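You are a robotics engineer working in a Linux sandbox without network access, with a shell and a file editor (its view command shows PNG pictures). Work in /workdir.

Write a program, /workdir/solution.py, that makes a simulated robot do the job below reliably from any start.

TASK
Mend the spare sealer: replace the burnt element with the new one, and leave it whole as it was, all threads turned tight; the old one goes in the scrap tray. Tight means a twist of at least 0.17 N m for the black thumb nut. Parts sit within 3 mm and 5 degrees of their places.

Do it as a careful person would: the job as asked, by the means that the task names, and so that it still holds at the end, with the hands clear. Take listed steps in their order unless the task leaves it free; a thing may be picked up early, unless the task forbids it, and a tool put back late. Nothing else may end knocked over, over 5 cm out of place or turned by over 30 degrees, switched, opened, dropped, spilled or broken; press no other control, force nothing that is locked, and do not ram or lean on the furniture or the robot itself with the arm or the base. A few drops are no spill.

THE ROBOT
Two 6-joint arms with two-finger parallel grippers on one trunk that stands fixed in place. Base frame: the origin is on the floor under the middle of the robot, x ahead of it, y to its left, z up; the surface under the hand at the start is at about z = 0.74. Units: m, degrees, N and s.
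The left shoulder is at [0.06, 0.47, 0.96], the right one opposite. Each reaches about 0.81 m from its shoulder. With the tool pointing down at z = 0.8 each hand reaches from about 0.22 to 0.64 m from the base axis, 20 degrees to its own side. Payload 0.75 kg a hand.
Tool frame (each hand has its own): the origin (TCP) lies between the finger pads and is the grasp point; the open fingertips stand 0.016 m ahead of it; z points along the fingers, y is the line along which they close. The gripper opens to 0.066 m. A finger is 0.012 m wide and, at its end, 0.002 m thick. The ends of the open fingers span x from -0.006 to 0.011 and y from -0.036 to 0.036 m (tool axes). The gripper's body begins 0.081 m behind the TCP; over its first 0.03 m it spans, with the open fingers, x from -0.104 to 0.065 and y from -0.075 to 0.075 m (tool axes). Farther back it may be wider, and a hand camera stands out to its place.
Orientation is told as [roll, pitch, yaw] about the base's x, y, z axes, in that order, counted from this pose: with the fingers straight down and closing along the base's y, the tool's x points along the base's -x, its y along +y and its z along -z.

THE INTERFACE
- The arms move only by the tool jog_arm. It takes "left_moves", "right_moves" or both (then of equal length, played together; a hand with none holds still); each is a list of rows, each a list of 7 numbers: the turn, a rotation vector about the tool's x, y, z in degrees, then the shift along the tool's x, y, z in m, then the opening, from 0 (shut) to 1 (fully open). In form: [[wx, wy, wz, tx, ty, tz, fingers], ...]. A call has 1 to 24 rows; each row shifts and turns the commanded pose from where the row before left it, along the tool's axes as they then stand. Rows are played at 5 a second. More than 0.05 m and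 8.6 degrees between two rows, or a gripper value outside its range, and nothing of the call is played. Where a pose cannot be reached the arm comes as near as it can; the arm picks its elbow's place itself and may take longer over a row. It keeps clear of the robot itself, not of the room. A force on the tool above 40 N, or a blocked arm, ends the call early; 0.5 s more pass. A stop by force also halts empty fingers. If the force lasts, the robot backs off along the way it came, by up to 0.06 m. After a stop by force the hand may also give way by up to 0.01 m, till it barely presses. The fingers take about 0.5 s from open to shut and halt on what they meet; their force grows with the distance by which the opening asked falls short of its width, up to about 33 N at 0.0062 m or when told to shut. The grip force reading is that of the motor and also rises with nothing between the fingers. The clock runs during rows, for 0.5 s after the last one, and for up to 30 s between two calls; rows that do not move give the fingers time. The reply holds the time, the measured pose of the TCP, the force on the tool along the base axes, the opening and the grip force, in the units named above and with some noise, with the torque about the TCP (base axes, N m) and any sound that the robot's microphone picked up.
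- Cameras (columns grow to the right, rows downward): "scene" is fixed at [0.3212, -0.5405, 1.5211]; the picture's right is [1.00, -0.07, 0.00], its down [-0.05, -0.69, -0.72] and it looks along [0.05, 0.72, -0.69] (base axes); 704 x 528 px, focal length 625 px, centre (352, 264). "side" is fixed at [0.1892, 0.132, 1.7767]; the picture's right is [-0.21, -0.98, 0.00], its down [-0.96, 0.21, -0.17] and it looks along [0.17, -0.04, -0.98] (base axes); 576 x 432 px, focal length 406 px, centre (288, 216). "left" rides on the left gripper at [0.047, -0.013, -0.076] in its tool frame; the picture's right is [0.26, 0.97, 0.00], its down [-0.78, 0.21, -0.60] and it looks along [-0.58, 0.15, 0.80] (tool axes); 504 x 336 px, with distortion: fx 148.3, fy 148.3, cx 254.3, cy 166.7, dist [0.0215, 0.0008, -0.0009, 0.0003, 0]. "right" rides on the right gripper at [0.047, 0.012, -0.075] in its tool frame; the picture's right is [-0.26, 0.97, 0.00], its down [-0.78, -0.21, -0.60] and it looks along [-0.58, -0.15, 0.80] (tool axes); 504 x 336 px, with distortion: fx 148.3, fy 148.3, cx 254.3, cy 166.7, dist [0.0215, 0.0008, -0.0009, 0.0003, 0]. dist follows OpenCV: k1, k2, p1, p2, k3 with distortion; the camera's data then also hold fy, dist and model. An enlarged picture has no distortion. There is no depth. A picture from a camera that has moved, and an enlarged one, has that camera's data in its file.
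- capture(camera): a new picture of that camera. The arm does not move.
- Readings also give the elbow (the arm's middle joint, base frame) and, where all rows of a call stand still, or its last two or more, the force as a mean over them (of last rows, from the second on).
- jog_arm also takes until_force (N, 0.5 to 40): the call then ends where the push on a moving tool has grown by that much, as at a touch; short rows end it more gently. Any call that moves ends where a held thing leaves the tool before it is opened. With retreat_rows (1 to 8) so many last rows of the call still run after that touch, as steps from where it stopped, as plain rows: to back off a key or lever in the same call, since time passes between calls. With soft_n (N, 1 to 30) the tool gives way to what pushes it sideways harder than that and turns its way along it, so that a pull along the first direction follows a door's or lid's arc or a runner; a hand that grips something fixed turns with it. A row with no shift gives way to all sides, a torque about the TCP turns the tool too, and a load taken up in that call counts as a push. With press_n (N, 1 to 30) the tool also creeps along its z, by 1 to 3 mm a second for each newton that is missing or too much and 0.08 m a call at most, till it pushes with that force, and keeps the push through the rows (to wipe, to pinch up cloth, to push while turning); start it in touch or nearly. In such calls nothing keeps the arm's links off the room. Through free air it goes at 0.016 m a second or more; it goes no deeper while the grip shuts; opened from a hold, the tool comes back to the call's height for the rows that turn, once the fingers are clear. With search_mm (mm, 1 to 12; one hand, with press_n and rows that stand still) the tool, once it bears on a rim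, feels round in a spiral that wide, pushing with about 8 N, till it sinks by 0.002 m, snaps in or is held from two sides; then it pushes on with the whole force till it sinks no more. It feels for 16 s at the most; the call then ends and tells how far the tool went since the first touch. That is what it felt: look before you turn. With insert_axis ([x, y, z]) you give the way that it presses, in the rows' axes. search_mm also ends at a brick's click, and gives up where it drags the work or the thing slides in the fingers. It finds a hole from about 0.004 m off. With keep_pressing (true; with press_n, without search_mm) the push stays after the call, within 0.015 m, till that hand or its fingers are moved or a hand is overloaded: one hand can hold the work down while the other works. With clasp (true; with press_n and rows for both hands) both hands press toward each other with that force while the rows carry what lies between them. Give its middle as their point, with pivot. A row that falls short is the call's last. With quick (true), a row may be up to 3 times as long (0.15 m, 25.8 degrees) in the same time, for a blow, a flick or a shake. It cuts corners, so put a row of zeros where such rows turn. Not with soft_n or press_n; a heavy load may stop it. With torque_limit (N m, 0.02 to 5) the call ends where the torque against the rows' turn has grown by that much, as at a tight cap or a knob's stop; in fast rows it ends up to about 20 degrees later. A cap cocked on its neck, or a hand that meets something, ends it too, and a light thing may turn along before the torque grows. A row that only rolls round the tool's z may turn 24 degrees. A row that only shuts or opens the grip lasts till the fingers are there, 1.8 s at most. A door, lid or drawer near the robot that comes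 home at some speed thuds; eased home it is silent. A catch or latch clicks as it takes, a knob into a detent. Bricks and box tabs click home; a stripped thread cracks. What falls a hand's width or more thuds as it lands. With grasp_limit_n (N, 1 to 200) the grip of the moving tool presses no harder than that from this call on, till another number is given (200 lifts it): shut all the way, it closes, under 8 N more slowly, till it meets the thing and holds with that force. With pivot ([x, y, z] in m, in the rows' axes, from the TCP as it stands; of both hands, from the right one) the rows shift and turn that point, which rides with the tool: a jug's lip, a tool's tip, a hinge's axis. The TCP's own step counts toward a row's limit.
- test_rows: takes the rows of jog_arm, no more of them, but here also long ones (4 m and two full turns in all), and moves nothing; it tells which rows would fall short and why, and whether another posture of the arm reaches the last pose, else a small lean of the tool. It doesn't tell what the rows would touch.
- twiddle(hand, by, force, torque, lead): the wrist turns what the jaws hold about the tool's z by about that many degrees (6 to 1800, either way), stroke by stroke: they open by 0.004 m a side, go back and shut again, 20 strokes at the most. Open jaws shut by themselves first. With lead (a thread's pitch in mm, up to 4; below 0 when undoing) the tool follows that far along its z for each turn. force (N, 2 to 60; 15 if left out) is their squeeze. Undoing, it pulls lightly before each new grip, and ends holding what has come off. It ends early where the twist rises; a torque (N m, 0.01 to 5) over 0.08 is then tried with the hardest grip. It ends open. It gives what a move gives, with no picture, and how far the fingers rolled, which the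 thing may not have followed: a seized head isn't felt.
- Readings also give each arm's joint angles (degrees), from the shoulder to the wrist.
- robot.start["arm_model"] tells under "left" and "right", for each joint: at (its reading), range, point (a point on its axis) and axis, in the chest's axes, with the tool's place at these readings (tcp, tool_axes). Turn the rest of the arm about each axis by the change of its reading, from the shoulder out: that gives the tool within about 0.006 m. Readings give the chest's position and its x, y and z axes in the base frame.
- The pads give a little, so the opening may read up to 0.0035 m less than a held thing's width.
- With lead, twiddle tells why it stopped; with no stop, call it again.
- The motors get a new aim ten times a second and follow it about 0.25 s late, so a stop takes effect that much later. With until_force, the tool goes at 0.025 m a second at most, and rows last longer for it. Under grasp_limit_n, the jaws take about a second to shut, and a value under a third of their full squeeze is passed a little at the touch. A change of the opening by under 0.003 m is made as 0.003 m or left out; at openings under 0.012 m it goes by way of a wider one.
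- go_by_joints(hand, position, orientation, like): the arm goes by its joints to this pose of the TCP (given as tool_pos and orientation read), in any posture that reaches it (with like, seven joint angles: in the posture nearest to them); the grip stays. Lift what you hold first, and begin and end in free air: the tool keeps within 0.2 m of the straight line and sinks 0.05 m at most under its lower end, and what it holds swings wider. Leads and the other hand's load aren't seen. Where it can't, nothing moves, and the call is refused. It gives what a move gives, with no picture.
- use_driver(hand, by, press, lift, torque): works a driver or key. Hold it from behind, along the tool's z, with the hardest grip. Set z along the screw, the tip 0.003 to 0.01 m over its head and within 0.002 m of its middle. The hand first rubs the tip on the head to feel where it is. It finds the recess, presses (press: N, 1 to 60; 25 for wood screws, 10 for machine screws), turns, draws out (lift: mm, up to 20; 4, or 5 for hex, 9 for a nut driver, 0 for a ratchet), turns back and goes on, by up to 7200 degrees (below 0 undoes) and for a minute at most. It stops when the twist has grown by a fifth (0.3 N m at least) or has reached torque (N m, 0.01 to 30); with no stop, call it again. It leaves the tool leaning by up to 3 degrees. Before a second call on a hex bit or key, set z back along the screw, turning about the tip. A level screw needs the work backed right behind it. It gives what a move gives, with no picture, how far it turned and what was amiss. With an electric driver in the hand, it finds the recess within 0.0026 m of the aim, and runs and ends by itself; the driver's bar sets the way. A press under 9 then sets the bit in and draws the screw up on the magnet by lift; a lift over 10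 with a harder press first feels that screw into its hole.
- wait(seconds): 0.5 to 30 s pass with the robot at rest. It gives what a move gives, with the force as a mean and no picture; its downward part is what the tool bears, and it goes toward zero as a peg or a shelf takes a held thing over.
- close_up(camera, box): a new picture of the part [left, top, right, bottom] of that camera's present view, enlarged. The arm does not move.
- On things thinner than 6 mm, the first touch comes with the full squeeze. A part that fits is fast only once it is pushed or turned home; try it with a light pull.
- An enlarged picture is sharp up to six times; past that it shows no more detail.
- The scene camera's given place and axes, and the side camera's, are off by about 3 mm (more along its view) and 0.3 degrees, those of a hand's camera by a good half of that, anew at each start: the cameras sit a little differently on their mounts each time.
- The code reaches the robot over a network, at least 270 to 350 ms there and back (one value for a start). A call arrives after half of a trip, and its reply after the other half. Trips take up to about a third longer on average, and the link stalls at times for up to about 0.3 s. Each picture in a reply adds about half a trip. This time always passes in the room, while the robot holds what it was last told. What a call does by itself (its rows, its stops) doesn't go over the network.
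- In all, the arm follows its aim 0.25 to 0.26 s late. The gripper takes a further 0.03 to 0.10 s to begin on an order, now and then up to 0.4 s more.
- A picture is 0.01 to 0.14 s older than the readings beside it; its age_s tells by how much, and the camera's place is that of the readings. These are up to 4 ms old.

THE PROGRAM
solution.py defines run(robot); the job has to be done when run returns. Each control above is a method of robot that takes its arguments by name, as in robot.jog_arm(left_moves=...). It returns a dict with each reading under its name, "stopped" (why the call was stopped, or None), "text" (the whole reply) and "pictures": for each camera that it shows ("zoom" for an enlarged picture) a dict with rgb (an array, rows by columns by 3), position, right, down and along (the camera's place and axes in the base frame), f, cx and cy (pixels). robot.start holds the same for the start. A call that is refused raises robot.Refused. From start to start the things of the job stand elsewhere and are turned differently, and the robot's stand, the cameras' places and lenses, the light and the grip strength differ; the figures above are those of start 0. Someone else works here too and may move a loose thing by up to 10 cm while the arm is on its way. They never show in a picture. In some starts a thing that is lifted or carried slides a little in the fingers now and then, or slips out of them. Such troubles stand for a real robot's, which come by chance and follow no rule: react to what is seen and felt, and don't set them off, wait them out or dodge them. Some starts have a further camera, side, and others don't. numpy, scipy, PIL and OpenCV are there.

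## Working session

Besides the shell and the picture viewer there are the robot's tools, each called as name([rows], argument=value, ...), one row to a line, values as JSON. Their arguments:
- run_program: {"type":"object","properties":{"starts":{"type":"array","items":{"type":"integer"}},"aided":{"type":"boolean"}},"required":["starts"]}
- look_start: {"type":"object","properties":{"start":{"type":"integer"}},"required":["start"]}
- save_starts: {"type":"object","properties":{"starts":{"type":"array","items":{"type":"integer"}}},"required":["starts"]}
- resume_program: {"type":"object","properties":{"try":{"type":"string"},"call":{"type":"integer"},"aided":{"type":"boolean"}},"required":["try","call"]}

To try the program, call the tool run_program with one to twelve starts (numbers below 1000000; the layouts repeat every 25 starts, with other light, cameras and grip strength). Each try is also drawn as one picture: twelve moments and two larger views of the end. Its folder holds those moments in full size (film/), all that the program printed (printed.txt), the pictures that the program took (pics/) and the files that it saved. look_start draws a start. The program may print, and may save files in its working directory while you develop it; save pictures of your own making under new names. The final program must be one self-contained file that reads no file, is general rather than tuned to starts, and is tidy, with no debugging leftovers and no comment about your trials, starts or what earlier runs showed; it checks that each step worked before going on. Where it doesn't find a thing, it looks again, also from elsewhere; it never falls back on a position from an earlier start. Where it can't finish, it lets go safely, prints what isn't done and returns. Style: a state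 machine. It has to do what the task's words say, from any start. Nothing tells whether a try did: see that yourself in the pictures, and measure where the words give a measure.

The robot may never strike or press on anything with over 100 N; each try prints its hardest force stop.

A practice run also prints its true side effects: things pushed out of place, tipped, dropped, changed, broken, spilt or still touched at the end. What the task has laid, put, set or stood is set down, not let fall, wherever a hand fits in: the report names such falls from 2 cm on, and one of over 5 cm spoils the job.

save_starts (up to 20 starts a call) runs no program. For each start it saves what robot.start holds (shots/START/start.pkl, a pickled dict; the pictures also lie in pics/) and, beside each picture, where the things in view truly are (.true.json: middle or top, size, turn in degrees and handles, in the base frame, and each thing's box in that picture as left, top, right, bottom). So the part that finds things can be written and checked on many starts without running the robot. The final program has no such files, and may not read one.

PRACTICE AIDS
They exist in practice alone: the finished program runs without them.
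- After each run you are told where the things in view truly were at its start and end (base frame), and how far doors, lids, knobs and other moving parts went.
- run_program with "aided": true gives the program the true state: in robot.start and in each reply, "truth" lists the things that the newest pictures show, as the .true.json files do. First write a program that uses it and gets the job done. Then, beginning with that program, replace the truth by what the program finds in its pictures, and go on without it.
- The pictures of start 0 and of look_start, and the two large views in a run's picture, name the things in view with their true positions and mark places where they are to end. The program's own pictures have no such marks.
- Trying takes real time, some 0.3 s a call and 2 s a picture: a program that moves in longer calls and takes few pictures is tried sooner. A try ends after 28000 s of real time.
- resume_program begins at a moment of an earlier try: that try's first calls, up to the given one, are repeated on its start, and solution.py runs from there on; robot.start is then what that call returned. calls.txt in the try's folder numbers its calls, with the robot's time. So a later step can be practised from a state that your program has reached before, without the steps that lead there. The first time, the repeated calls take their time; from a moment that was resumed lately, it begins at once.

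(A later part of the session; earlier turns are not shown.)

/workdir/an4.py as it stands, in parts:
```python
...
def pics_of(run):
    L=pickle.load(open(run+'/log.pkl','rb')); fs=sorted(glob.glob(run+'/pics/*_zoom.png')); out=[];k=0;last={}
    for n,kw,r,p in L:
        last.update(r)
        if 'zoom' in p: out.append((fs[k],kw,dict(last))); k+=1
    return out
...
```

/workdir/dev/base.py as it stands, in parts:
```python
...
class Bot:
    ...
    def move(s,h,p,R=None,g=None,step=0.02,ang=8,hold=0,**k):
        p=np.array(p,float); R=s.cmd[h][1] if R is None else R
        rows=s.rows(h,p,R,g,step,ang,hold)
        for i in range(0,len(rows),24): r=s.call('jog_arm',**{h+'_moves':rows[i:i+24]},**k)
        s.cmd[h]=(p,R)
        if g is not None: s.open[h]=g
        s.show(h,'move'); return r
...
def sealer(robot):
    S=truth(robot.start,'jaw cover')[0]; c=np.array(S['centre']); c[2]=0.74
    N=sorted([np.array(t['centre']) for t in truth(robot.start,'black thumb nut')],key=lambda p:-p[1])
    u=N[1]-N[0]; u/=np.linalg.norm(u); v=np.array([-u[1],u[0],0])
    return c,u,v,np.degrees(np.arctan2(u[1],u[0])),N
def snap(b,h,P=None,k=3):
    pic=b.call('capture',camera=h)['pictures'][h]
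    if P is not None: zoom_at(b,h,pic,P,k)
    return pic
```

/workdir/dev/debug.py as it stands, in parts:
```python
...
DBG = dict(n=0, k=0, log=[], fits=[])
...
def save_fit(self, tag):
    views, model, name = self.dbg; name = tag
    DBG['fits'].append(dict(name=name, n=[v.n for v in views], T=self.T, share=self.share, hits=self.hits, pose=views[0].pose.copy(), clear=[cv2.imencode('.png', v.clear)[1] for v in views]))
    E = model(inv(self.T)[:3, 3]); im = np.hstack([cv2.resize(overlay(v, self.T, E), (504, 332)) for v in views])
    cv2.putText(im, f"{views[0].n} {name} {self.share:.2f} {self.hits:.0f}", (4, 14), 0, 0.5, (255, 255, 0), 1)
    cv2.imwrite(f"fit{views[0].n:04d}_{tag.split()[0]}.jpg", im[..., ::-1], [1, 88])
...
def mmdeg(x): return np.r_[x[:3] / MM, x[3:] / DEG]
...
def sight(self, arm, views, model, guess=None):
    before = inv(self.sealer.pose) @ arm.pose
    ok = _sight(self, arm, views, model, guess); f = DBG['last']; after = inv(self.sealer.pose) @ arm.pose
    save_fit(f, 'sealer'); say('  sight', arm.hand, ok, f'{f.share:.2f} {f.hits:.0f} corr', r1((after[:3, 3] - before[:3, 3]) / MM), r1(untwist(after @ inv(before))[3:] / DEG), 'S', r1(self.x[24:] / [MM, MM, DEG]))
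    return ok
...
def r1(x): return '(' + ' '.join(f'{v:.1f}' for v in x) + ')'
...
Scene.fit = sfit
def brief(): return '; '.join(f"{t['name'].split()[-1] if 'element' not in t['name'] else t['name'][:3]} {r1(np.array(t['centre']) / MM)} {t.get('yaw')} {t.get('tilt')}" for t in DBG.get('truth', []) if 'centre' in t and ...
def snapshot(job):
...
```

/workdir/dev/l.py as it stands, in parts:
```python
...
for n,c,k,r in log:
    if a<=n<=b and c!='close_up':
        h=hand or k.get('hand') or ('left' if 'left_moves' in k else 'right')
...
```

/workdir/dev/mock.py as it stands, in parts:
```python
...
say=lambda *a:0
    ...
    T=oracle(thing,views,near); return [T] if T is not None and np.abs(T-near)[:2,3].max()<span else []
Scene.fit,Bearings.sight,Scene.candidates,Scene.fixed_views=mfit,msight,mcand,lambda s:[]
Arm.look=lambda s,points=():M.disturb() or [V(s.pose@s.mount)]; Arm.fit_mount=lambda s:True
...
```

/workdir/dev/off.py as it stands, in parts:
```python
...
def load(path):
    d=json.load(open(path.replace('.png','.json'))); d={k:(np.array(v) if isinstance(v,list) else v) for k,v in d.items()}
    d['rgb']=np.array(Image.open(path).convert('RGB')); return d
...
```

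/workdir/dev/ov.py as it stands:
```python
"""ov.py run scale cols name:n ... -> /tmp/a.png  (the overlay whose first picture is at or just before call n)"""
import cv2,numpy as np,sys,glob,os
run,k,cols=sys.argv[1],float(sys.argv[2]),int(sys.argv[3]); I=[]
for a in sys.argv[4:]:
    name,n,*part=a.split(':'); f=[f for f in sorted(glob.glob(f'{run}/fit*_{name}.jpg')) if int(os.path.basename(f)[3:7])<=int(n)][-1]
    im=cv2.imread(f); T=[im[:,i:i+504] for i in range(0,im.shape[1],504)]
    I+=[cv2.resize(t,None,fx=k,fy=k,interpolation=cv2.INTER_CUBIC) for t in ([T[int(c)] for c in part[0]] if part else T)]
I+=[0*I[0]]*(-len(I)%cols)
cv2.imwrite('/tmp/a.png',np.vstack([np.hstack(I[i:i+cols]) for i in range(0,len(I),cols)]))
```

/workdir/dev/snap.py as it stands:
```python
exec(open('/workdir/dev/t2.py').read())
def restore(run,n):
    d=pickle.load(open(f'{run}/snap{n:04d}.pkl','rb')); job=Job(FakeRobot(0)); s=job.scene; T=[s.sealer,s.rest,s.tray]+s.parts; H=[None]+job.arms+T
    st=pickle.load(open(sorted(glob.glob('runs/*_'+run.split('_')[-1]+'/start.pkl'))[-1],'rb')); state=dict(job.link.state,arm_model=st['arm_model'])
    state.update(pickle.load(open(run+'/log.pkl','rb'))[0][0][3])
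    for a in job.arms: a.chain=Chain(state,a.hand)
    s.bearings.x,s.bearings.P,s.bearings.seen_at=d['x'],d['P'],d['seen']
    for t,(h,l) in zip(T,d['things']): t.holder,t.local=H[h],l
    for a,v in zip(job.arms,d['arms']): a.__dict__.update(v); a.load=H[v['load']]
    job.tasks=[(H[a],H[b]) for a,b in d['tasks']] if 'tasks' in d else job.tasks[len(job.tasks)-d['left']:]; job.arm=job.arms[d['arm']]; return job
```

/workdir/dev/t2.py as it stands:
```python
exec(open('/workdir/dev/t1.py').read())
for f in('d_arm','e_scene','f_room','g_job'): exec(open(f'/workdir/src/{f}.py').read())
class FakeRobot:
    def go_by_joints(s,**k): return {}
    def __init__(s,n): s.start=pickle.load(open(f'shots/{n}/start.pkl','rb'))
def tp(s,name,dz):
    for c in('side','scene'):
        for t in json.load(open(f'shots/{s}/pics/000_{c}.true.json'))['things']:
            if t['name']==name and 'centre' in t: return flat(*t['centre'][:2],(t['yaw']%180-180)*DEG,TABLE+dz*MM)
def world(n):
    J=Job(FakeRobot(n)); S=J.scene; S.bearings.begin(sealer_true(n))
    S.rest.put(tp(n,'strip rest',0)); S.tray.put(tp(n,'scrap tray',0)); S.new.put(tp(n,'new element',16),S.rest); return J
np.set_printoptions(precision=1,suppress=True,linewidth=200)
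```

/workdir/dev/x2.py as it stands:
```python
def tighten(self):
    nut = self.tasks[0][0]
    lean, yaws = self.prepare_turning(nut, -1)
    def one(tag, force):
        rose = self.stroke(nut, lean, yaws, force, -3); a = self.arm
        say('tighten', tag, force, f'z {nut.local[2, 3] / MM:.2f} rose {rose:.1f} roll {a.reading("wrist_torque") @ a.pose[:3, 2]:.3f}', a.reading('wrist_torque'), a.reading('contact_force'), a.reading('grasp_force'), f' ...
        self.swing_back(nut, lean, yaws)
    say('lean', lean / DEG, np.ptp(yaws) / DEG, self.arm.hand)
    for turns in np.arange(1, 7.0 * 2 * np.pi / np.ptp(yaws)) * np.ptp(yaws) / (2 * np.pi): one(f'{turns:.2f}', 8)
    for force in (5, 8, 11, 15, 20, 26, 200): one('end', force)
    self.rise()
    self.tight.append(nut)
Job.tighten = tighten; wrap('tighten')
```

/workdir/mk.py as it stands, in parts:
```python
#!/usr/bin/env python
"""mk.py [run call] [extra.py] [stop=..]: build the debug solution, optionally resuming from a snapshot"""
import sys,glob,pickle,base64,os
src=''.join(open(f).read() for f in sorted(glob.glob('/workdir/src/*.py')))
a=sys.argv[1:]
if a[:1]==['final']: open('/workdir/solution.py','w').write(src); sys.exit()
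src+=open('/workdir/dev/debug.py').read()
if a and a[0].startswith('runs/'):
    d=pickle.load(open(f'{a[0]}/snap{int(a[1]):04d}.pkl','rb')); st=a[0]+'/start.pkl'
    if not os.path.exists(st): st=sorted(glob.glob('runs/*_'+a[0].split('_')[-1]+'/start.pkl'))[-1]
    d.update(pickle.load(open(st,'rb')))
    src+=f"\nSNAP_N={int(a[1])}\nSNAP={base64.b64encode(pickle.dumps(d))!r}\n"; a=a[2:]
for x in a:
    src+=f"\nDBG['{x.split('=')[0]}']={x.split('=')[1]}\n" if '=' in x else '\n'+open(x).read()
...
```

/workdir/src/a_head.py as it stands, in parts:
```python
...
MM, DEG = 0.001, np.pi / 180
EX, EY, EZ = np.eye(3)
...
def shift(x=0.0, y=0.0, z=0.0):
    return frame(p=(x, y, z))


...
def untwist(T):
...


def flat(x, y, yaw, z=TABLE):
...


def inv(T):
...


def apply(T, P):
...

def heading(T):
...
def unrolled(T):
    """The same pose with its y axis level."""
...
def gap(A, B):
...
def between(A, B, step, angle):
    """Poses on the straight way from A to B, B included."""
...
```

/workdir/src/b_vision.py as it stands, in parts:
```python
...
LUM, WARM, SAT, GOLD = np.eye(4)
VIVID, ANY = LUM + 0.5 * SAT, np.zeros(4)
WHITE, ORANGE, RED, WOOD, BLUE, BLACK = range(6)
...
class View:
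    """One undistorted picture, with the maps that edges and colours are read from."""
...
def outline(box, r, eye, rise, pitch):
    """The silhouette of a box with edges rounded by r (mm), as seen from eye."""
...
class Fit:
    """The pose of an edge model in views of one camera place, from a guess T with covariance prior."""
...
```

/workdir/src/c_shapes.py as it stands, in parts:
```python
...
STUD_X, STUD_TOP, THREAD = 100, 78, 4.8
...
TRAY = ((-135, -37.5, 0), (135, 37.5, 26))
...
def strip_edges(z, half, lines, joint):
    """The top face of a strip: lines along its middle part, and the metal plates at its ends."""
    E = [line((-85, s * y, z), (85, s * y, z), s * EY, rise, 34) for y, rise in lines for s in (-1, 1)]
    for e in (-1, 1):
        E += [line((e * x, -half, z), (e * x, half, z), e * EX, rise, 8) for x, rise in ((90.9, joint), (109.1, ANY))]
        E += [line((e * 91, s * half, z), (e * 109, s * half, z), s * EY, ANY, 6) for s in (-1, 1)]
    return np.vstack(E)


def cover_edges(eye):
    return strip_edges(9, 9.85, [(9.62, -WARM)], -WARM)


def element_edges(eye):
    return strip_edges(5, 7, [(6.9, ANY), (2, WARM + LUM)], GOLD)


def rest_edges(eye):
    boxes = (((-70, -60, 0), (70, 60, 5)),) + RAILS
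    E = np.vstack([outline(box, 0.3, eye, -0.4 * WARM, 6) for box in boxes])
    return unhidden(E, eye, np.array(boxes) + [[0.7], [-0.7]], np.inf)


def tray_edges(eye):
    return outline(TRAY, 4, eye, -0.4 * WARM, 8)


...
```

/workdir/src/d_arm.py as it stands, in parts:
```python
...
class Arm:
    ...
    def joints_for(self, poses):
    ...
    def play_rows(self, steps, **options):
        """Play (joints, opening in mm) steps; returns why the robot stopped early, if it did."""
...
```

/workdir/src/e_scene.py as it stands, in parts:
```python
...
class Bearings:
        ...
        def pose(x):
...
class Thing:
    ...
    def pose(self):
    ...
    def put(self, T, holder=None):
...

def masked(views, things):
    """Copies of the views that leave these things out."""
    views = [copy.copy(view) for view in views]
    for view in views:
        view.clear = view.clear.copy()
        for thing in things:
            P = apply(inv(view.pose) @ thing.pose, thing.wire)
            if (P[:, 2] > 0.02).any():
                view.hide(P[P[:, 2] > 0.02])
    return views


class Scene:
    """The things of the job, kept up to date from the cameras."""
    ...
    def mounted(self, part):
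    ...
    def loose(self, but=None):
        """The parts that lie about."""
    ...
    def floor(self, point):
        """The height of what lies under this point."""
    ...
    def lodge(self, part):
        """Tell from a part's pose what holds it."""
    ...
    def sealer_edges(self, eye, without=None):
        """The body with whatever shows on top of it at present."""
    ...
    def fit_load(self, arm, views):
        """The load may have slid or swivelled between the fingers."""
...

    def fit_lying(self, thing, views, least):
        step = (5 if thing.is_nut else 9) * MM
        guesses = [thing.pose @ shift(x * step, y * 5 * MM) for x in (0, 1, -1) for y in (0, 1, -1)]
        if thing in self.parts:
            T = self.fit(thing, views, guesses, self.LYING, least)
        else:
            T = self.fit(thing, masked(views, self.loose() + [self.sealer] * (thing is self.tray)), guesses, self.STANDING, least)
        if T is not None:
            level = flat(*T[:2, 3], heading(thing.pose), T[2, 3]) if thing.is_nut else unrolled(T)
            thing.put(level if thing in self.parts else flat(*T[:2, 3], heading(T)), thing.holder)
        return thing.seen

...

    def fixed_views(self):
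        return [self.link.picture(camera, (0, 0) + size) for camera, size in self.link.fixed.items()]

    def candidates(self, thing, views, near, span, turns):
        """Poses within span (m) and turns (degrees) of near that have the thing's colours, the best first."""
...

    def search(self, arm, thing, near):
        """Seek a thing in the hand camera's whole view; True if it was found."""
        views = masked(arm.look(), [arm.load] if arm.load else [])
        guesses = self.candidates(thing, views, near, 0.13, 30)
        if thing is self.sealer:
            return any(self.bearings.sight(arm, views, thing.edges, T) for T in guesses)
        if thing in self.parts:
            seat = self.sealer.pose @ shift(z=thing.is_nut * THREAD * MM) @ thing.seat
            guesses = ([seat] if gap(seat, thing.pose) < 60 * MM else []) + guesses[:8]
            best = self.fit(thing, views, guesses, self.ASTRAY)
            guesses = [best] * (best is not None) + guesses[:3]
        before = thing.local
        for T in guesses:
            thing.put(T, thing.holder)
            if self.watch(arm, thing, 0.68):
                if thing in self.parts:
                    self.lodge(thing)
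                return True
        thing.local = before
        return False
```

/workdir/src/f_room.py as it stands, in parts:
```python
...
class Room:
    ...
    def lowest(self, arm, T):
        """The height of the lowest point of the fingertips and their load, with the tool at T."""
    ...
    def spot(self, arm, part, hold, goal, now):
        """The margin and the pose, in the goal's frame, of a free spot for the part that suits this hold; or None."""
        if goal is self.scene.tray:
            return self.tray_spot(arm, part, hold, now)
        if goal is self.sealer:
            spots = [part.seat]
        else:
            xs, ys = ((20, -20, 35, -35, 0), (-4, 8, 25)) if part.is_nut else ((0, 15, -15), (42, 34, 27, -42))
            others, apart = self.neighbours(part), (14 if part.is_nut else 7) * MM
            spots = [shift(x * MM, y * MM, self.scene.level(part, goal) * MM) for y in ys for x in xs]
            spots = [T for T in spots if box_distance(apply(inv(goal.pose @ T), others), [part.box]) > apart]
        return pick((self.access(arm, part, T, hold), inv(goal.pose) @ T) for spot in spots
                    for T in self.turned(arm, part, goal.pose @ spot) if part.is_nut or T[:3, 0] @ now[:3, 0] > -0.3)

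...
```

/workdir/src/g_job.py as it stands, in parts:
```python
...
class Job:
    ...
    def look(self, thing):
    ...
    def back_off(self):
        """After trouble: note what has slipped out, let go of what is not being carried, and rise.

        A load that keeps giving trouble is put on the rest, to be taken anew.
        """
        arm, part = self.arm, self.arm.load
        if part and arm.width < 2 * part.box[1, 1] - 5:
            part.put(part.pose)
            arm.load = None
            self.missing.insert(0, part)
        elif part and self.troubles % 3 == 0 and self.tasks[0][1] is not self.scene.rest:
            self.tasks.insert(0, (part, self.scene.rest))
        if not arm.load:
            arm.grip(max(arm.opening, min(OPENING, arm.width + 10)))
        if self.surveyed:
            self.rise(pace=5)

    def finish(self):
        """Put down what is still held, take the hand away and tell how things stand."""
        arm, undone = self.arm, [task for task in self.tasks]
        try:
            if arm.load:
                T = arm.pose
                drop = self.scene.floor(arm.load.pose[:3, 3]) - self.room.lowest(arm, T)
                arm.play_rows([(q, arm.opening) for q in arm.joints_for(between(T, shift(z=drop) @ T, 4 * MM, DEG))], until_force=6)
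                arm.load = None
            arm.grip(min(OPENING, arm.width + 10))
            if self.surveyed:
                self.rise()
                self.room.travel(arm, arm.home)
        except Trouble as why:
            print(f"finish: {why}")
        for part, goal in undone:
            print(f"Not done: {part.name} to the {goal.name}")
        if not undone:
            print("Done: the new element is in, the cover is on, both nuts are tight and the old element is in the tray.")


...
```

```bash
cd /workdir; cat > dev/tr.sh <<'E'
#!/bin/bash
# tr.sh run before after [nth]: context round a TROUBLE
n=$(grep -v "truth" $1/dbg.txt | grep -n TROUBLE | sed -n "${4:-1}p" | cut -d: -f1)
grep -v "truth" $1/dbg.txt | sed -n "$((n-$2)),$((n+$3))p" | sed 's/ corr.* S (/ S(/; s/   / /' | cut -c1-170
E
chmod +x dev/tr.sh; dev/tr.sh runs/019_start0 12 8; echo; dev/tr.sh runs/019_start4 8 30; echo; dev/tr.sh runs/019_start5 7 1;  dev/tr.sh runs/019_start5 7 1 2; cat /tmp/o1 | grep -v "OK.*| $" | cut -c1-300
```

```text
[347] see strip rest  True 0.84 36 n2/9 moved (0.5 -2.7 -0.0 -0.0 -0.0 0.2) sd (0.1 0.5 0.5) onS (45.7 -142.0 -0.0)
[354] sight left True 0.76 145 S(453.7 112.1 -93.7)
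[354] see cover  True 0.94 195 n0/1 moved (-0.9 0.2 0.3 -0.0 -0.2 0.0) sd (0.1 0.1 0.2) onS (41.9 -101.9 16.3)
[354] STATE take [('burnt element', 'scrap tray')] t=678
[358] sight left True 0.95 180 S(453.8 111.7 -93.7)
[358] see burnt element  True 0.78 234 n0/9 moved (0.9 0.2 -0.1 -0.2 0.1 0.0) sd (0.1 0.1 0.3) onS (-0.9 -0.2 59.9)
[363] sight left True 0.88 133 S(453.9 111.7 -93.7)
[363] see burnt element  True 0.74 231 n0/9 moved (-0.0 0.1 0.0 -0.2 -0.1 0.1) sd (0.1 0.1 0.4) onS (-0.9 -0.3 59.9)
[369] STATE set_down [('burnt element', 'scrap tray')] t=698
[372] see burnt element held True 0.73 168 n0/14 moved (-0.4 -0.1 -0.0 0.1 0.1 -0.1) sd (0.1 0.1 0.4) onS (14.8 130.6 141.8)
[372] sight left True 0.84 49 S(454.0 111.7 -93.7)
[372] see scrap tray  False 0.97 31 n0/9 moved (0.0 -5.0 0.4 0.0 0.1 0.8) sd (6.0 0.3 0.5) onS (17.2 120.0 0.4)
[372] TROUBLE the scrap tray is not where it was
[372] STATE back_off [('burnt element', 'scrap tray')] t=702
[373] STATE search [('burnt element', 'scrap tray')] t=704
[377] see burnt element held True 0.71 220 n0/14 moved (0.0 0.1 0.1 0.0 -0.0 0.0) sd (0.1 0.1 0.3) onS (14.8 130.8 141.6)
[377] sight left True 0.81 48 S(454.0 111.7 -93.7)
[377] see scrap tray  False 1.00 66 n0/9 moved (0.0 5.7 1.0 0.1 -0.1 1.0) sd (6.0 0.1 0.3) onS (-58.5 113.7 1.0)
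[379] see burnt element held True 0.73 167 n0/14 moved (-0.0 -0.0 -0.0 0.2 0.0 -0.0) sd (0.1 0.1 0.4) onS (14.9 130.7 141.5)
[379] sight left True 0.81 48 S(454.0 111.7 -93.7)
[379] see scrap tray  False 1.00 33 n0/9 moved (-0.0 2.9 0.4 0.0 0.1 -1.2) sd (6.0 0.3 0.5) onS (13.1 119.6 0.4)

[390] see cover  True 0.92 183 n0/1 moved (-0.4 -0.1 -0.3 0.1 -0.1 -0.0) sd (0.1 0.1 0.3) onS (-0.6 -0.1 57.3)
[395] STATE set_down [('cover', 'strip rest')] t=728
[399] see cover held True 0.95 180 n0/1 moved (-0.0 0.1 0.5 0.8 -0.2 0.1) sd (0.0 0.1 0.2) onS (-18.1 -95.1 137.0)
[399] sight right True 0.80 333 S(486.9 -110.0 -81.8)
[399] see strip rest  True 0.91 49 n0/1 moved (-5.1 0.4 0.0 -0.0 -0.0 -0.1) sd (0.1 0.6 0.5) onS (-27.8 -135.1 0.0)
[404] see cover held True 0.93 173 n1/2 moved (0.4 -0.0 -3.6 -0.4 -3.9 -0.1) sd (0.0 0.1 0.2) onS (-21.3 -93.0 42.8)
[404] sight right True 0.87 196 S(486.8 -110.2 -81.7)
[404] see strip rest  False 0.96 50 n1/9 moved (-0.0 5.0 0.0 0.0 -0.0 0.2) sd (0.1 6.0 0.5) onS (-27.5 -130.0 0.0)
[404] TROUBLE the strip rest is not where it was
[404] STATE back_off [('cover', 'strip rest')] t=735
[405] STATE search [('cover', 'strip rest')] t=740
[409] see cover held True 0.89 173 n0/1 moved (0.1 0.1 0.2 0.0 -0.0 -0.0) sd (0.0 0.1 0.2) onS (-20.9 -92.4 96.7)
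[409] sight right True 0.81 328 S(486.7 -110.2 -81.8)
[409] see strip rest  False 0.93 50 n1/9 moved (1.2 5.0 -0.0 -0.0 0.0 -9.8) sd (0.1 6.0 0.5) onS (-28.1 -137.8 -0.0)
[412] see cover held True 0.89 174 n0/1 moved (-0.0 -0.0 -0.0 0.0 0.0 0.0) sd (0.0 0.1 0.2) onS (-20.8 -92.4 96.8)
[412] sight right True 0.82 328 S(486.7 -110.1 -81.8)
[412] see strip rest  True 0.80 72 n0/9 moved (4.3 0.2 -0.0 -0.0 0.0 -5.8) sd (0.1 0.3 0.5) onS (-25.3 -118.5 -0.0)
[412] STATE set_down [('cover', 'strip rest')] t=740
[416] see cover held True 0.92 180 n0/1 moved (-0.2 -0.2 0.2 -0.1 0.0 0.0) sd (0.0 0.1 0.2) onS (-18.5 -76.7 138.5)
[416] sight right True 0.75 271 S(486.6 -109.9 -81.8)
[416] see strip rest  True 0.78 89 n0/9 moved (-0.2 -0.6 -0.0 -0.0 0.0 -0.1) sd (0.1 0.3 0.5) onS (-25.3 -119.0 -0.0)
[421] see cover held True 0.92 181 n0/1 moved (0.1 -0.1 -0.6 -0.2 -0.0 -0.0) sd (0.0 0.1 0.2) onS (-18.6 -77.4 45.6)
[421] sight right True 0.89 187 S(486.6 -110.1 -81.7)
[421] see strip rest  True 0.93 67 n0/1 moved (-0.3 -5.1 0.0 -0.0 -0.0 0.0) sd (0.1 0.4 0.5) onS (-26.6 -124.0 0.0)
[428] sight right True 0.86 283 S(486.6 -110.1 -81.8)
[428] see cover  False 0.17 37 n1/9 moved (0.8 10.4 -4.4 0.2 -1.6 -4.2) sd (0.3 0.3 1.7) onS (-17.8 -72.5 11.6)
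[428] TROUBLE the cover is not where it was
[428] STATE back_off [('cover', 'strip rest')] t=761
[430] STATE search [('cover', 'strip rest')] t=765
[432] sight right True 0.83 251 S(486.5 -109.9 -81.8)
[432] see strip rest  True 0.81 44 n8/9 moved (-3.4 -8.3 -0.0 -0.0 0.0 1.8) sd (0.1 0.4 0.5) onS (-25.5 -120.1 -0.0)
[432] STATE search [('cover', 'strip rest')] t=765
[433] see cover  True 0.68 84 n1/8 moved (-6.1 -2.7 1.1 -0.6 4.7 2.1) sd (0.2 0.4 0.8) onS (-16.4 -60.7 3.1)
[436] sight right True 0.85 331 S(486.5 -109.9 -81.8)
[436] see cover  False 0.66 136 n0/9 moved (0.2 0.4 -0.7 -0.2 0.3 0.2) sd (0.1 0.2 0.3) onS (-16.1 -60.5 2.4)
[439] sight right True 0.83 321 S(486.5 -109.9 -81.8)
[439] see cover  True 0.73 153 n8/9 moved (-5.6 -0.6 -9.1 -0.1 -0.0 1.4) sd (0.1 0.2 0.4) onS (-15.5 -58.8 -7.1)
[439] STATE take [('cover', 'strip rest')] t=765
[439] TROUBLE no hand can bring the cover to the strip rest

[309] see rear nut  True 0.98 47 n0/1 moved (-0.1 0.1 0.5 0.0 0.2 -0.0) sd (0.4 0.2 0.7) onS (-98.9 -0.4 71.6)
[315] sight left True 1.00 85 S(460.0 54.0 -94.9)
[315] see rear nut  True 0.97 46 n0/1 moved (-0.1 -0.0 0.3 0.0 0.1 0.0) sd (0.4 0.2 0.8) onS (-98.9 -0.4 71.8)
[319] STATE set_down [('rear nut', 'strip rest')] t=628
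[322] see rear nut held True 0.91 40 n0/1 moved (-0.2 -0.8 -0.8 0.3 -0.8 0.0) sd (0.7 0.4 1.0) onS (38.2 -117.3 132.1)
[322] sight left True 0.99 219 S(461.0 51.1 -94.8)
[322] see strip rest  False 0.53 62 n5/9 moved (4.2 -0.2 -0.0 0.0 0.1 0.1) sd (0.1 0.3 0.5) onS (74.2 -118.4 -0.0)
[322] TROUBLE the strip rest is not where it was
[322] STATE back_off [('rear nut', 'strip rest')] t=631
[408] see burnt element  True 0.79 272 n0/9 moved (-0.0 0.1 0.0 -0.0 -0.2 -0.0) sd (0.4 0.1 0.6) onS (-0.0 0.1 60.0)
[413] sight right True 0.90 180 S(459.5 52.9 -94.5)
[413] see burnt element  True 0.75 285 n0/9 moved (-0.1 -0.0 -0.1 0.4 0.1 -0.1) sd (0.2 0.1 0.2) onS (-0.2 0.0 60.0)
[418] STATE set_down [('burnt element', 'scrap tray')] t=765
[422] see burnt element held True 0.66 211 n0/14 moved (0.5 -0.2 0.9 -0.1 -0.2 0.0) sd (0.3 0.1 0.2) onS (13.4 144.7 145.5)
[422] sight right True 0.87 55 S(459.4 52.9 -94.5)
[422] see scrap tray  False 0.74 59 n5/9 moved (9.0 -4.5 0.3 0.0 0.0 1.6) sd (6.0 0.1 0.3) onS (27.9 132.1 0.3)
[422] TROUBLE the scrap tray is not where it was
[422] STATE back_off [('burnt element', 'scrap tray')] t=769
44 OK 1164s cpu 21 | take: there is no clear way for the left hand
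```

```bash
cd /workdir && grep truth runs/019_start4/dbg.txt | sed -n '10,30p' | cut -c1-200 | awk '!s[substr($0,8)]++' ; python dev/ov.py runs/019_start4 0.95 3 strip:399:0 strip:404:0 strip:412:0 strip:421:0 cover:428:0 cover:433:0; cp /tmp/a.png /tmp/b.png;  python dev/ov.py runs/019_start0 0.95 3 scrap:372:0 burnt:372:01; python -c "
import cv2,numpy as np; cv2.imwrite('/tmp/a.png',np.vstack([cv2.imread('/tmp/b.png'),cv2.imread('/tmp/a.png')]))"
```

```text
[381]   truth new (297.0 -95.0 758.0) -89.0 0; cover (478.0 -101.0 802.0) -81.0 0; nut (337.0 -66.0 752.0) -62.0 0; nut (337.0 -113.0 752.0) -36.0 0
[395]   truth new (297.0 -95.0 758.0) -89.0 0; cover (478.0 -101.0 802.0) -81.0 0; nut (337.0 -66.0 752.0) -62.0 0; nut (337.0 -113.0 752.0) -36.0 0; bur (478.0 -101.0 802.0) -81.0 0
[404]   truth new (297.0 -95.0 758.0) -89.0 0; cover (383.0 -94.0 787.0) -90.0 4; nut (337.0 -66.0 752.0) -62.0 0; nut (337.0 -113.0 752.0) -36.0 0; bur (478.0 -101.0 802.0) -81.0 0
[412]   truth new (297.0 -95.0 758.0) -89.0 0; cover (383.0 -95.0 841.0) -90.0 4; nut (337.0 -66.0 752.0) -62.0 0; nut (337.0 -113.0 752.0) -36.0 0; bur (478.0 -101.0 802.0) -81.0 0
[428]   truth new (297.0 -95.0 758.0) -89.0 0; cover (398.0 -95.0 789.0) -90.0 0; nut (337.0 -66.0 752.0) -62.0 0; nut (337.0 -113.0 752.0) -36.0 0; bur (478.0 -101.0 802.0) -81.0 0
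```

View /tmp/a.png

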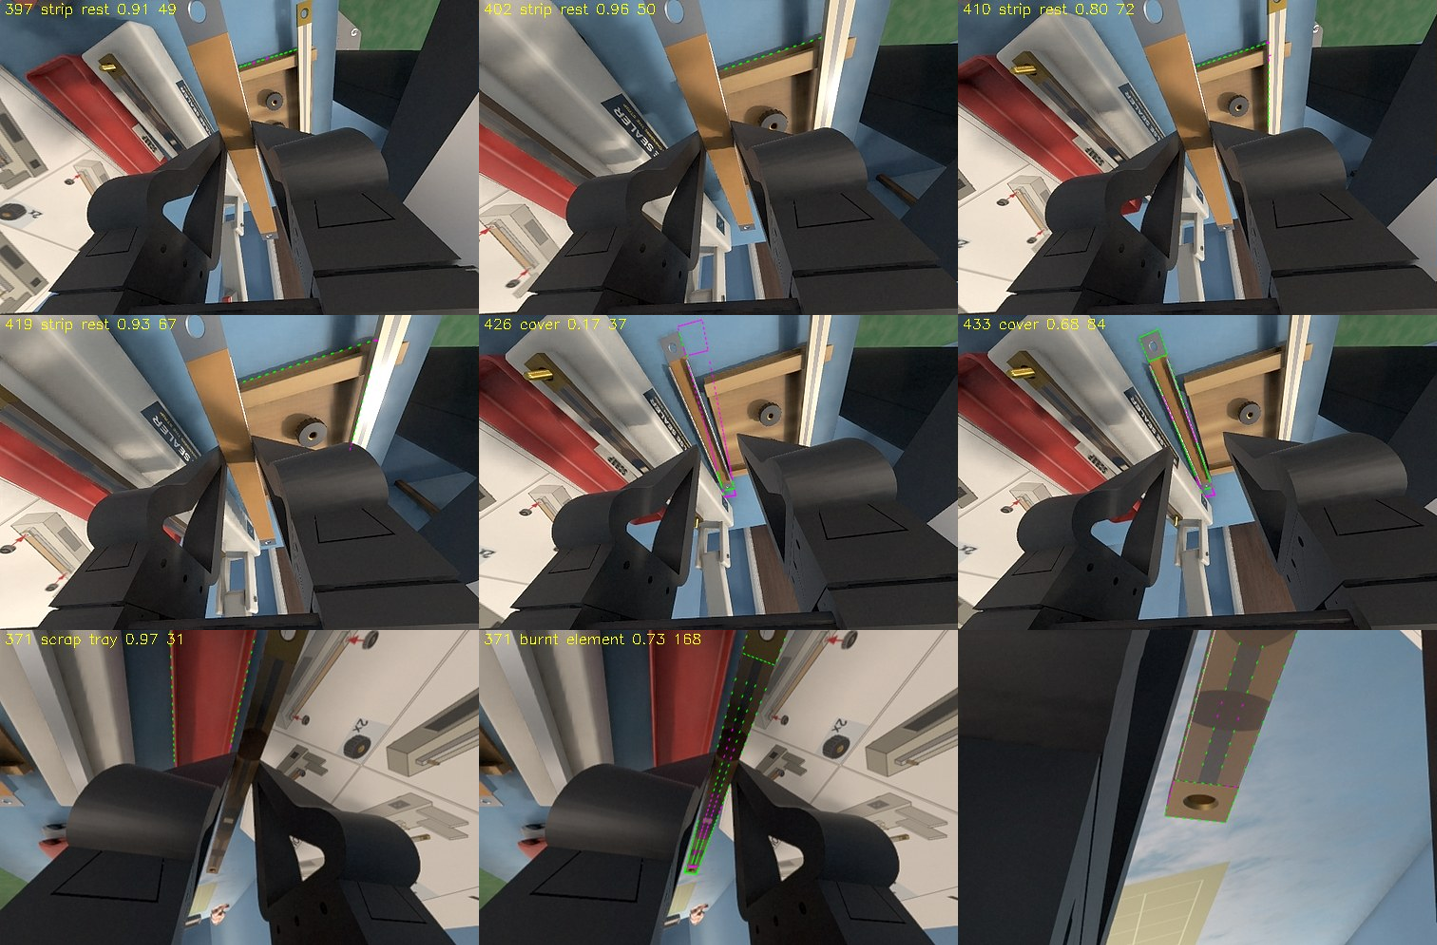

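```bash
cd /workdir && python - <<'X'
from dev.ed import *
with Ed(C) as e:
    e.rep("outline(box, 0.3, eye, -0.4 * WARM, 6)","outline(box, 0.3, eye, COOL, 6)")
    e.rep("outline(TRAY, 4, eye, -0.4 * WARM, 8)","outline(TRAY, 4, eye, COOL, 8)")
    e.rep("s * EY, rise, 34) for y, rise in lines","s * EY, rise, 34, weight) for y, rise, weight in lines")
    e.rep("[(9.62, -WARM)]","[(9.62, -WARM, 1)]")
    e.rep("[(6.9, ANY), (2, WARM + LUM)]","[(6.9, ANY, 1), (2, WARM + LUM, 0.4)]")
with Ed(B) as e:
    e.rep("VIVID, ANY = LUM + 0.5 * SAT, np.zeros(4)","VIVID, COOL, ANY = LUM + 0.5 * SAT, 0.13 * LUM - 0.4 * WARM, np.zeros(4)")
with Ed(E) as e:
    e.cut("    def fit_lying(","    def fixed_views",'''    def fit_part(self, part, views, least):
        T = self.fit(part, views, around(part.pose, 5 if part.is_nut else 9, 5), self.LYING, least)
        if T is not None:
            part.put(flat(*T[:2, 3], heading(part.pose), T[2, 3]) if part.is_nut else unrolled(T), part.holder)

    def fit_stand(self, stand, views, guesses=None):
        """Follow the rest or the tray by whatever shows of its outline; from guesses, enough must show to fix it."""
        views = masked(views, self.loose() + [self.sealer])
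        if guesses:
            T = self.fit(stand, views, guesses, self.STANDING, 0.68)
        else:
            fit = Fit(views, inv(views[0].pose) @ stand.pose, stand.edges, self.STANDING / 4, reach=5)
            stand.seen = fit.share > 0.5
            T = views[0].pose @ fit.T if fit.share > 0.75 and fit.hits > 20 else None
        if T is not None:
            stand.put(flat(*T[:2, 3], heading(T)))

    def watch(self, arm, thing, least=0.55):
        """Look from where the hand is, and learn the places of its load, the standing things and the thing; False if that is not there."""
        views = arm.look([P for each in (thing, arm.load) if each for P in apply(each.pose, each.marks)])
        if arm.load:
            self.fit_load(arm, views)
            views = masked(views, [arm.load])
        self.sealer.seen = self.bearings.sight(arm, views, lambda eye: self.sealer_edges(eye, thing))
        for stand in (self.rest, self.tray):
            self.fit_stand(stand, views[:1])
        if thing in self.parts:
            self.fit_part(thing, views, least)
        return thing.seen and (self.sealer.seen or not self.mounted(thing))

''')
    e.cut("    def search(self, arm","\0",'') if 0 else None
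    i=e.s.index("    def search(self, arm")
    e.s=e.s[:i]+'''    def search(self, arm, thing, near):
        """Seek a thing in the hand camera's whole view; True if it was found."""
        views = masked(arm.look(), [arm.load] if arm.load else [])
        if thing is not self.sealer:
            self.bearings.sight(arm, views, self.sealer.edges)
        guesses = self.candidates(thing, views, near, 0.13, 30)
        if thing is self.sealer:
            return any(self.bearings.sight(arm, views, thing.edges, T) for T in guesses)
        if thing not in self.parts:
            self.fit_stand(thing, views, around(guesses[0] if guesses else near, 6, 6))
            return thing.seen
        seat, before = self.sealer.pose @ shift(z=thing.is_nut * THREAD * MM) @ thing.seat, thing.pose
        guesses = ([seat] if gap(seat, before) < 60 * MM else []) + guesses[:8]
        best = self.fit(thing, views, guesses, self.ASTRAY)
        for T in ([] if best is None else [best]) + guesses[:3]:
            thing.put(T)
            if self.watch(arm, thing, 0.68):
                self.lodge(thing)
                return True
        thing.put(before)
        return False
'''
    e.rep('''def masked(views''','''def around(T, x, y):
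    """A pose and its eight neighbours at x and y mm."""
    return [T @ shift(i * x * MM, j * y * MM) for i in (0, 1, -1) for j in (0, 1, -1)]


def masked(views''')
    e.rep("        if thing in self.parts:\n            self.fit_part(thing, views, least)\n        return thing.seen and (self.sealer.seen or not self.mounted(thing))",
          "        if self.mounted(thing) and not self.sealer.seen:\n            return False\n        if thing in self.parts:\n            self.fit_part(thing, views, least)\n        return thing.seen")
with Ed(F) as e:
    e.rep("(42, 34, 27, -42)","(38, 32, 44, 26, -42)")
with Ed(G) as e:
    e.rep('''        elif part and self.troubles % 3 == 0 and self.tasks[0][1] is not self.scene.rest:
            self.tasks.insert(0, (part, self.scene.rest))''','''        elif part and self.troubles % 3 == 0 and self.tasks[0] != detour:
            self.tasks.insert(0, detour)''')
    e.rep('''        arm, part = self.arm, self.arm.load
''','''        arm, part = self.arm, self.arm.load
        detour = part, self.scene.sealer if part is self.scene.burnt else self.scene.rest
''')
    e.rep("is put on the rest, to be taken anew","is put back, to be taken anew")
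    e.rep('''                T = arm.pose
                drop = self.scene.floor(arm.load.pose[:3, 3]) - self.room.lowest(arm, T)
                arm.play_rows([(q, arm.opening) for q in arm.joints_for(between(T, shift(z=drop) @ T, 4 * MM, DEG))], until_force=6)
''','''                drop = self.room.lowest(arm, arm.pose) - self.scene.floor(arm.load.pose[:3, 3]) - 12 * MM
                arm.move(shift(z=-max(drop, 0)) @ arm.pose, pace=4, free=False)
''')
with Ed('dev/debug.py') as e:
    e.rep("def brief()",'''_stand = Scene.fit_stand
def fit_stand(self, stand, views, guesses=None):
    T = stand.pose; _stand(self, stand, views, guesses); f = DBG['last']; d = mmdeg(untwist(inv(T) @ stand.pose))
    if not guesses and (np.abs(d).max() > 2.5 or DBG.get('target') is stand):
        save_fit(f, stand.name); say('  track', stand.name, stand.seen, f'{f.share:.2f} {f.hits:.0f} moved', r1(d[[0, 1, 5]]), 'onS', r1((inv(self.sealer.pose) @ stand.pose)[:2, 3] / MM))
Scene.fit_stand = fit_stand
_watch = Scene.watch
def watch(self, arm, thing, *a): DBG['target'] = thing; return _watch(self, arm, thing, *a)
Scene.watch = watch
_print = print
def print(*a, **k):
    if k: return _print(*a, **k)
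    if a[0].startswith(('Done', 'Traceback')) or 'Error' in a[0] or (a[0].startswith('Not done') and not DBG.get('told')): _print(*a); DBG['told'] = 1
def brief()''')
with Ed('dev/mock.py') as e:
    e.rep("Scene.fit,Bearings","_fs=Scene.fit_stand; Scene.fit_stand=lambda s,t,v,g=None:_fs(s,t,v,g or [t.pose])\nScene.fit,Bearings")
X
python dev/mock.py 0 44
cat > dev/replay.py <<'E'
"""replay stand tracking on a run's saved pictures"""
exec(open('/workdir/dev/snap.py').read())
run=sys.argv[1]; log,fits,_=pickle.load(open(run+'/log.pkl','rb')); ns=[l[0] for l in log if l[1]=='close_up']
fs=sorted(glob.glob(run+'/pics/*_zoom.png'),key=lambda f:int(os.path.basename(f).split('_')[0]))
snaps=sorted(int(f[-8:-4]) for f in glob.glob(run+'/snap*.pkl')); cur=None; P=None
for f in fits:
    n=f['n'][0]
    if f['name']!='sealer' or n<snaps[3]: continue
    k=max(s for s in snaps if s<n)
    if k!=cur:
        cur=k; S=restore(run,k).scene
        if P: S.rest.put(P[0]); S.tray.put(P[1])
    v=View(load(fs[ns.index(n)])); v.pose=f['pose']; v.clear=cv2.imdecode(f['clear'][0],0); row=f'{n}'; big=0
    for t in(S.rest,S.tray):
        T=t.pose; S.fit_stand(t,[v]); d=untwist(inv(T)@t.pose); row+=f' | {int(t.seen)} {t.pose[:2,3]/MM} {heading(t.pose)/DEG:.1f}'; big|=np.abs(d[:2]).max()>.002
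    P=S.rest.pose,S.tray.pose
    if big or any(isinstance(p.holder,Arm) for p in S.parts): print(row)
E
python dev/replay.py runs/019_start4; python dev/replay.py runs/019_start5 | head -40
```

```text
0 OK 1135s cpu 21 | 
44 OK 1164s cpu 23 | take: there is no clear way for the left hand
37 | 1 [ 349. -108.] -90.3 | 0 [ 606.4 -100.7] -86.5
97 | 0 [ 350.1 -109.2] -89.5 | 1 [ 602.2 -100.9] -88.1
155 | 1 [ 350.1 -109.2] -89.5 | 1 [ 602.  -100.9] -88.3
159 | 1 [ 350.1 -109.2] -89.5 | 1 [ 602.  -100.9] -88.3
165 | 1 [ 350.1 -109.2] -89.5 | 1 [ 602.  -100.9] -88.3
171 | 1 [ 350.1 -105.5] -90.3 | 1 [ 602.  -100.9] -88.3
174 | 0 [ 350.1 -105.5] -90.3 | 1 [ 605.1 -101.4] -87.5
370 | 1 [ 349.4 -106.4] -90.3 | 1 [ 604.4 -101.8] -87.2
374 | 1 [ 348.8 -106.7] -90.2 | 0 [ 604.4 -101.8] -87.2
380 | 1 [ 349.4 -106.5] -90.1 | 1 [ 604.4 -101.8] -87.2
397 | 1 [ 349.4 -102. ] -90.5 | 1 [ 604.2 -103.2] -88.1
402 | 1 [ 349.4 -101.8] -90.1 | 1 [ 604.2 -103.2] -88.1
407 | 1 [ 349.4 -102.1] -90.3 | 1 [ 604.2 -103.2] -88.1
410 | 1 [ 349.4 -102.1] -90.4 | 1 [ 604.2 -103.2] -88.1
414 | 1 [ 349.4 -101.9] -90.9 | 1 [ 604.2 -103.2] -88.1
419 | 1 [ 349.4 -101.6] -90.2 | 1 [ 604.2 -103.2] -88.1
426 | 1 [ 349.4 -101.6] -90.2 | 1 [ 604.2 -103.2] -88.1
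55 | 1 [337.2  -5.8] -84.3 | 1 [591.5  22.7] -89.0
170 | 1 [337.4  -9.1] -84.0 | 1 [592.   25.2] -88.9
174 | 1 [337.4  -9.1] -84.0 | 1 [592.   25.2] -88.9
180 | 1 [337.4  -9.1] -84.0 | 1 [592.   25.2] -88.9
190 | 1 [335.2  -8.8] -84.0 | 1 [589.6  24.2] -88.9
194 | 1 [339.2 -10.9] -84.4 | 1 [589.6  24.2] -88.9
321 | 1 [339.9 -10.1] -84.2 | 1 [590.3  24.9] -88.8
325 | 1 [339.9 -10.1] -84.2 | 1 [590.1  25. ] -88.9
327 | 1 [339.9 -10.1] -84.2 | 1 [589.9  25. ] -88.9
329 | 1 [339.9 -10.1] -84.2 | 1 [589.8  25.1] -88.9
333 | 1 [339.9 -10.1] -84.2 | 1 [589.8  25.1] -88.9
335 | 1 [339.9 -10.1] -84.2 | 1 [589.8  25.1] -88.9
337 | 1 [339.9 -10.1] -84.2 | 1 [589.8  25.1] -88.9
346 | 1 [339.9 -10.1] -84.2 | 1 [589.8  25.1] -88.9
348 | 1 [339.9 -10.1] -84.2 | 1 [589.8  25.1] -88.9
350 | 1 [339.9 -10.1] -84.2 | 1 [589.8  25.1] -88.9
354 | 1 [339.9 -10.1] -84.2 | 1 [589.8  25.1] -88.9
356 | 1 [339.9 -10.1] -84.2 | 1 [589.8  25.1] -88.9
358 | 1 [339.9 -10.1] -84.2 | 1 [589.8  25.1] -88.9
362 | 1 [339.9 -10.1] -84.2 | 1 [589.8  25.2] -89.1
365 | 1 [339.9 -10.1] -84.2 | 1 [589.7  23.2] -89.1
369 | 0 [339.9 -10.1] -84.2 | 0 [589.7  23.2] -89.1
375 | 1 [339.9 -10.1] -84.2 | 1 [589.7  23.2] -89.1
391 | 1 [339.9 -10.1] -84.2 | 1 [588.9  24.7] -88.7
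395 | 0 [339.9 -10.1] -84.2 | 1 [588.9  24.7] -88.7
401 | 1 [339.9 -10.1] -84.2 | 1 [588.9  24.7] -88.7
406 | 1 [336.  -15.4] -83.9 | 1 [589.3  24.8] -88.6
420 | 0 [335.4 -15.2] -84.3 | 1 [589.3  24.8] -89.8
425 | 0 [335.4 -15.2] -84.3 | 1 [589.3  24.8] -89.8
428 | 0 [335.4 -15.2] -84.3 | 1 [589.   24.8] -89.8
431 | 0 [335.4 -15.2] -84.3 | 1 [589.   24.8] -89.8
436 | 0 [335.4 -15.2] -84.3 | 1 [588.6  26.2] -88.6
440 | 0 [335.4 -15.2] -84.3 | 1 [588.6  26.2] -88.6
445 | 0 [335.4 -15.2] -84.3 | 1 [587.9  26.1] -88.9
448 | 0 [335.4 -15.2] -84.3 | 1 [587.9  26.1] -88.9
451 | 0 [335.4 -15.2] -84.3 | 1 [588.1  26.1] -89.0
456 | 0 [335.4 -15.2] -84.3 | 1 [588.9  26.9] -88.8
460 | 1 [335.4 -15.2] -84.3 | 1 [588.9  26.9] -88.8
465 | 1 [335.4 -15.2] -84.3 | 1 [588.9  26.9] -88.8
468 | 1 [335.4 -15.2] -84.3 | 1 [588.9  26.9] -88.8
```

```bash
cd /workdir && ./mk.py runs/019_start0 354 dev/x2.py
```

```text
(no output)
```

resume_program(try="019_start0", call=354, aided=true)

```text
start 0: the program ran to its end; ended at 2653 s after 1050 calls; force stops 0; side effects: none; picture: runs/020_start0/film.png
truly, at the start (base frame, m): spare sealer middle [0.456, 0.127, 0.796], turned -93.0 degrees; new element middle [0.263, 0.07, 0.758], turned -90.0 degrees; jaw cover middle [0.454, 0.102, 0.802], turned -93.0 degrees; black thumb nut middle [0.461, 0.202, 0.814], turned -93.0 degrees; black thumb nut middle [0.448, 0.002, 0.814], turned -93.0 degrees; scrap tray top [0.568, 0.077, 0.744], turned -90.0 degrees; spare sealer arm middle [0.468, 0.327, 0.985], turned to 115.0 degrees (shut 0.0, open 115.0); strip rest middle [0.307, 0.07, 0.748], turned -90.0 degrees; folded red t-shirt middle [0.448, -0.2, 0.771], turned -88.0 degrees; folded grey t-shirt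 middle [0.445, -0.196, 0.75], turned -91.0 degrees; scrap tray middle [0.568, 0.077, 0.753], turned -90.0 degrees; sealer leaflet middle [0.755, 0.056, 0.873], turned -82.0 degrees; yellow t-shirt middle [0.37, -0.44, 0.77], its own corners (two of the hem, then the upper outer ends) [[0.292, -0.42, 0.742], [0.359, -0.468, 0.744], [0.359, -0.526, 0.741], [0.314, -0.351, 0.741]], the middle of its top edge [0.469, -0.464, 0.749], 17% lying open
truly, at the end (base frame, m): spare sealer middle [0.46, 0.123, 0.796], turned -91.0 degrees; new element middle [0.46, 0.099, 0.802], turned -90.0 degrees; jaw cover middle [0.46, 0.098, 0.802], turned -91.0 degrees; black thumb nut middle [0.461, 0.198, 0.814], turned -76.0 degrees; black thumb nut middle [0.459, -0.002, 0.814], turned 144.0 degrees; burnt element middle [0.567, 0.084, 0.746], turned -97.0 degrees; scrap tray top [0.565, 0.077, 0.744], turned -89.0 degrees; spare sealer arm middle [0.462, 0.324, 0.985], turned to 115.0 degrees (shut 0.0, open 115.0); yellow t-shirt middle [0.37, -0.44, 0.77], its own corners (two of the hem, then the upper outer ends) [[0.292, -0.42, 0.742], [0.359, -0.468, 0.744], [0.359, -0.526, 0.741], [0.314, -0.351, 0.741]], the middle of its top edge [0.469, -0.464, 0.749], 17% lying open; folded red t-shirt middle [0.448, -0.2, 0.771], turned -88.0 degrees; folded grey t-shirt middle [0.445, -0.196, 0.75], turned -91.0 degrees; strip rest middle [0.308, 0.07, 0.748], turned -90.0 degrees
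truly, parts that move: spare sealer arm turns from 0 (shut) to 115 (open) degrees: 115 at the start, 115 to 115 on the way, 115 at the end
Done: the new element is in, the cover is on, both nuts are tight and the old element is in the tray.
```

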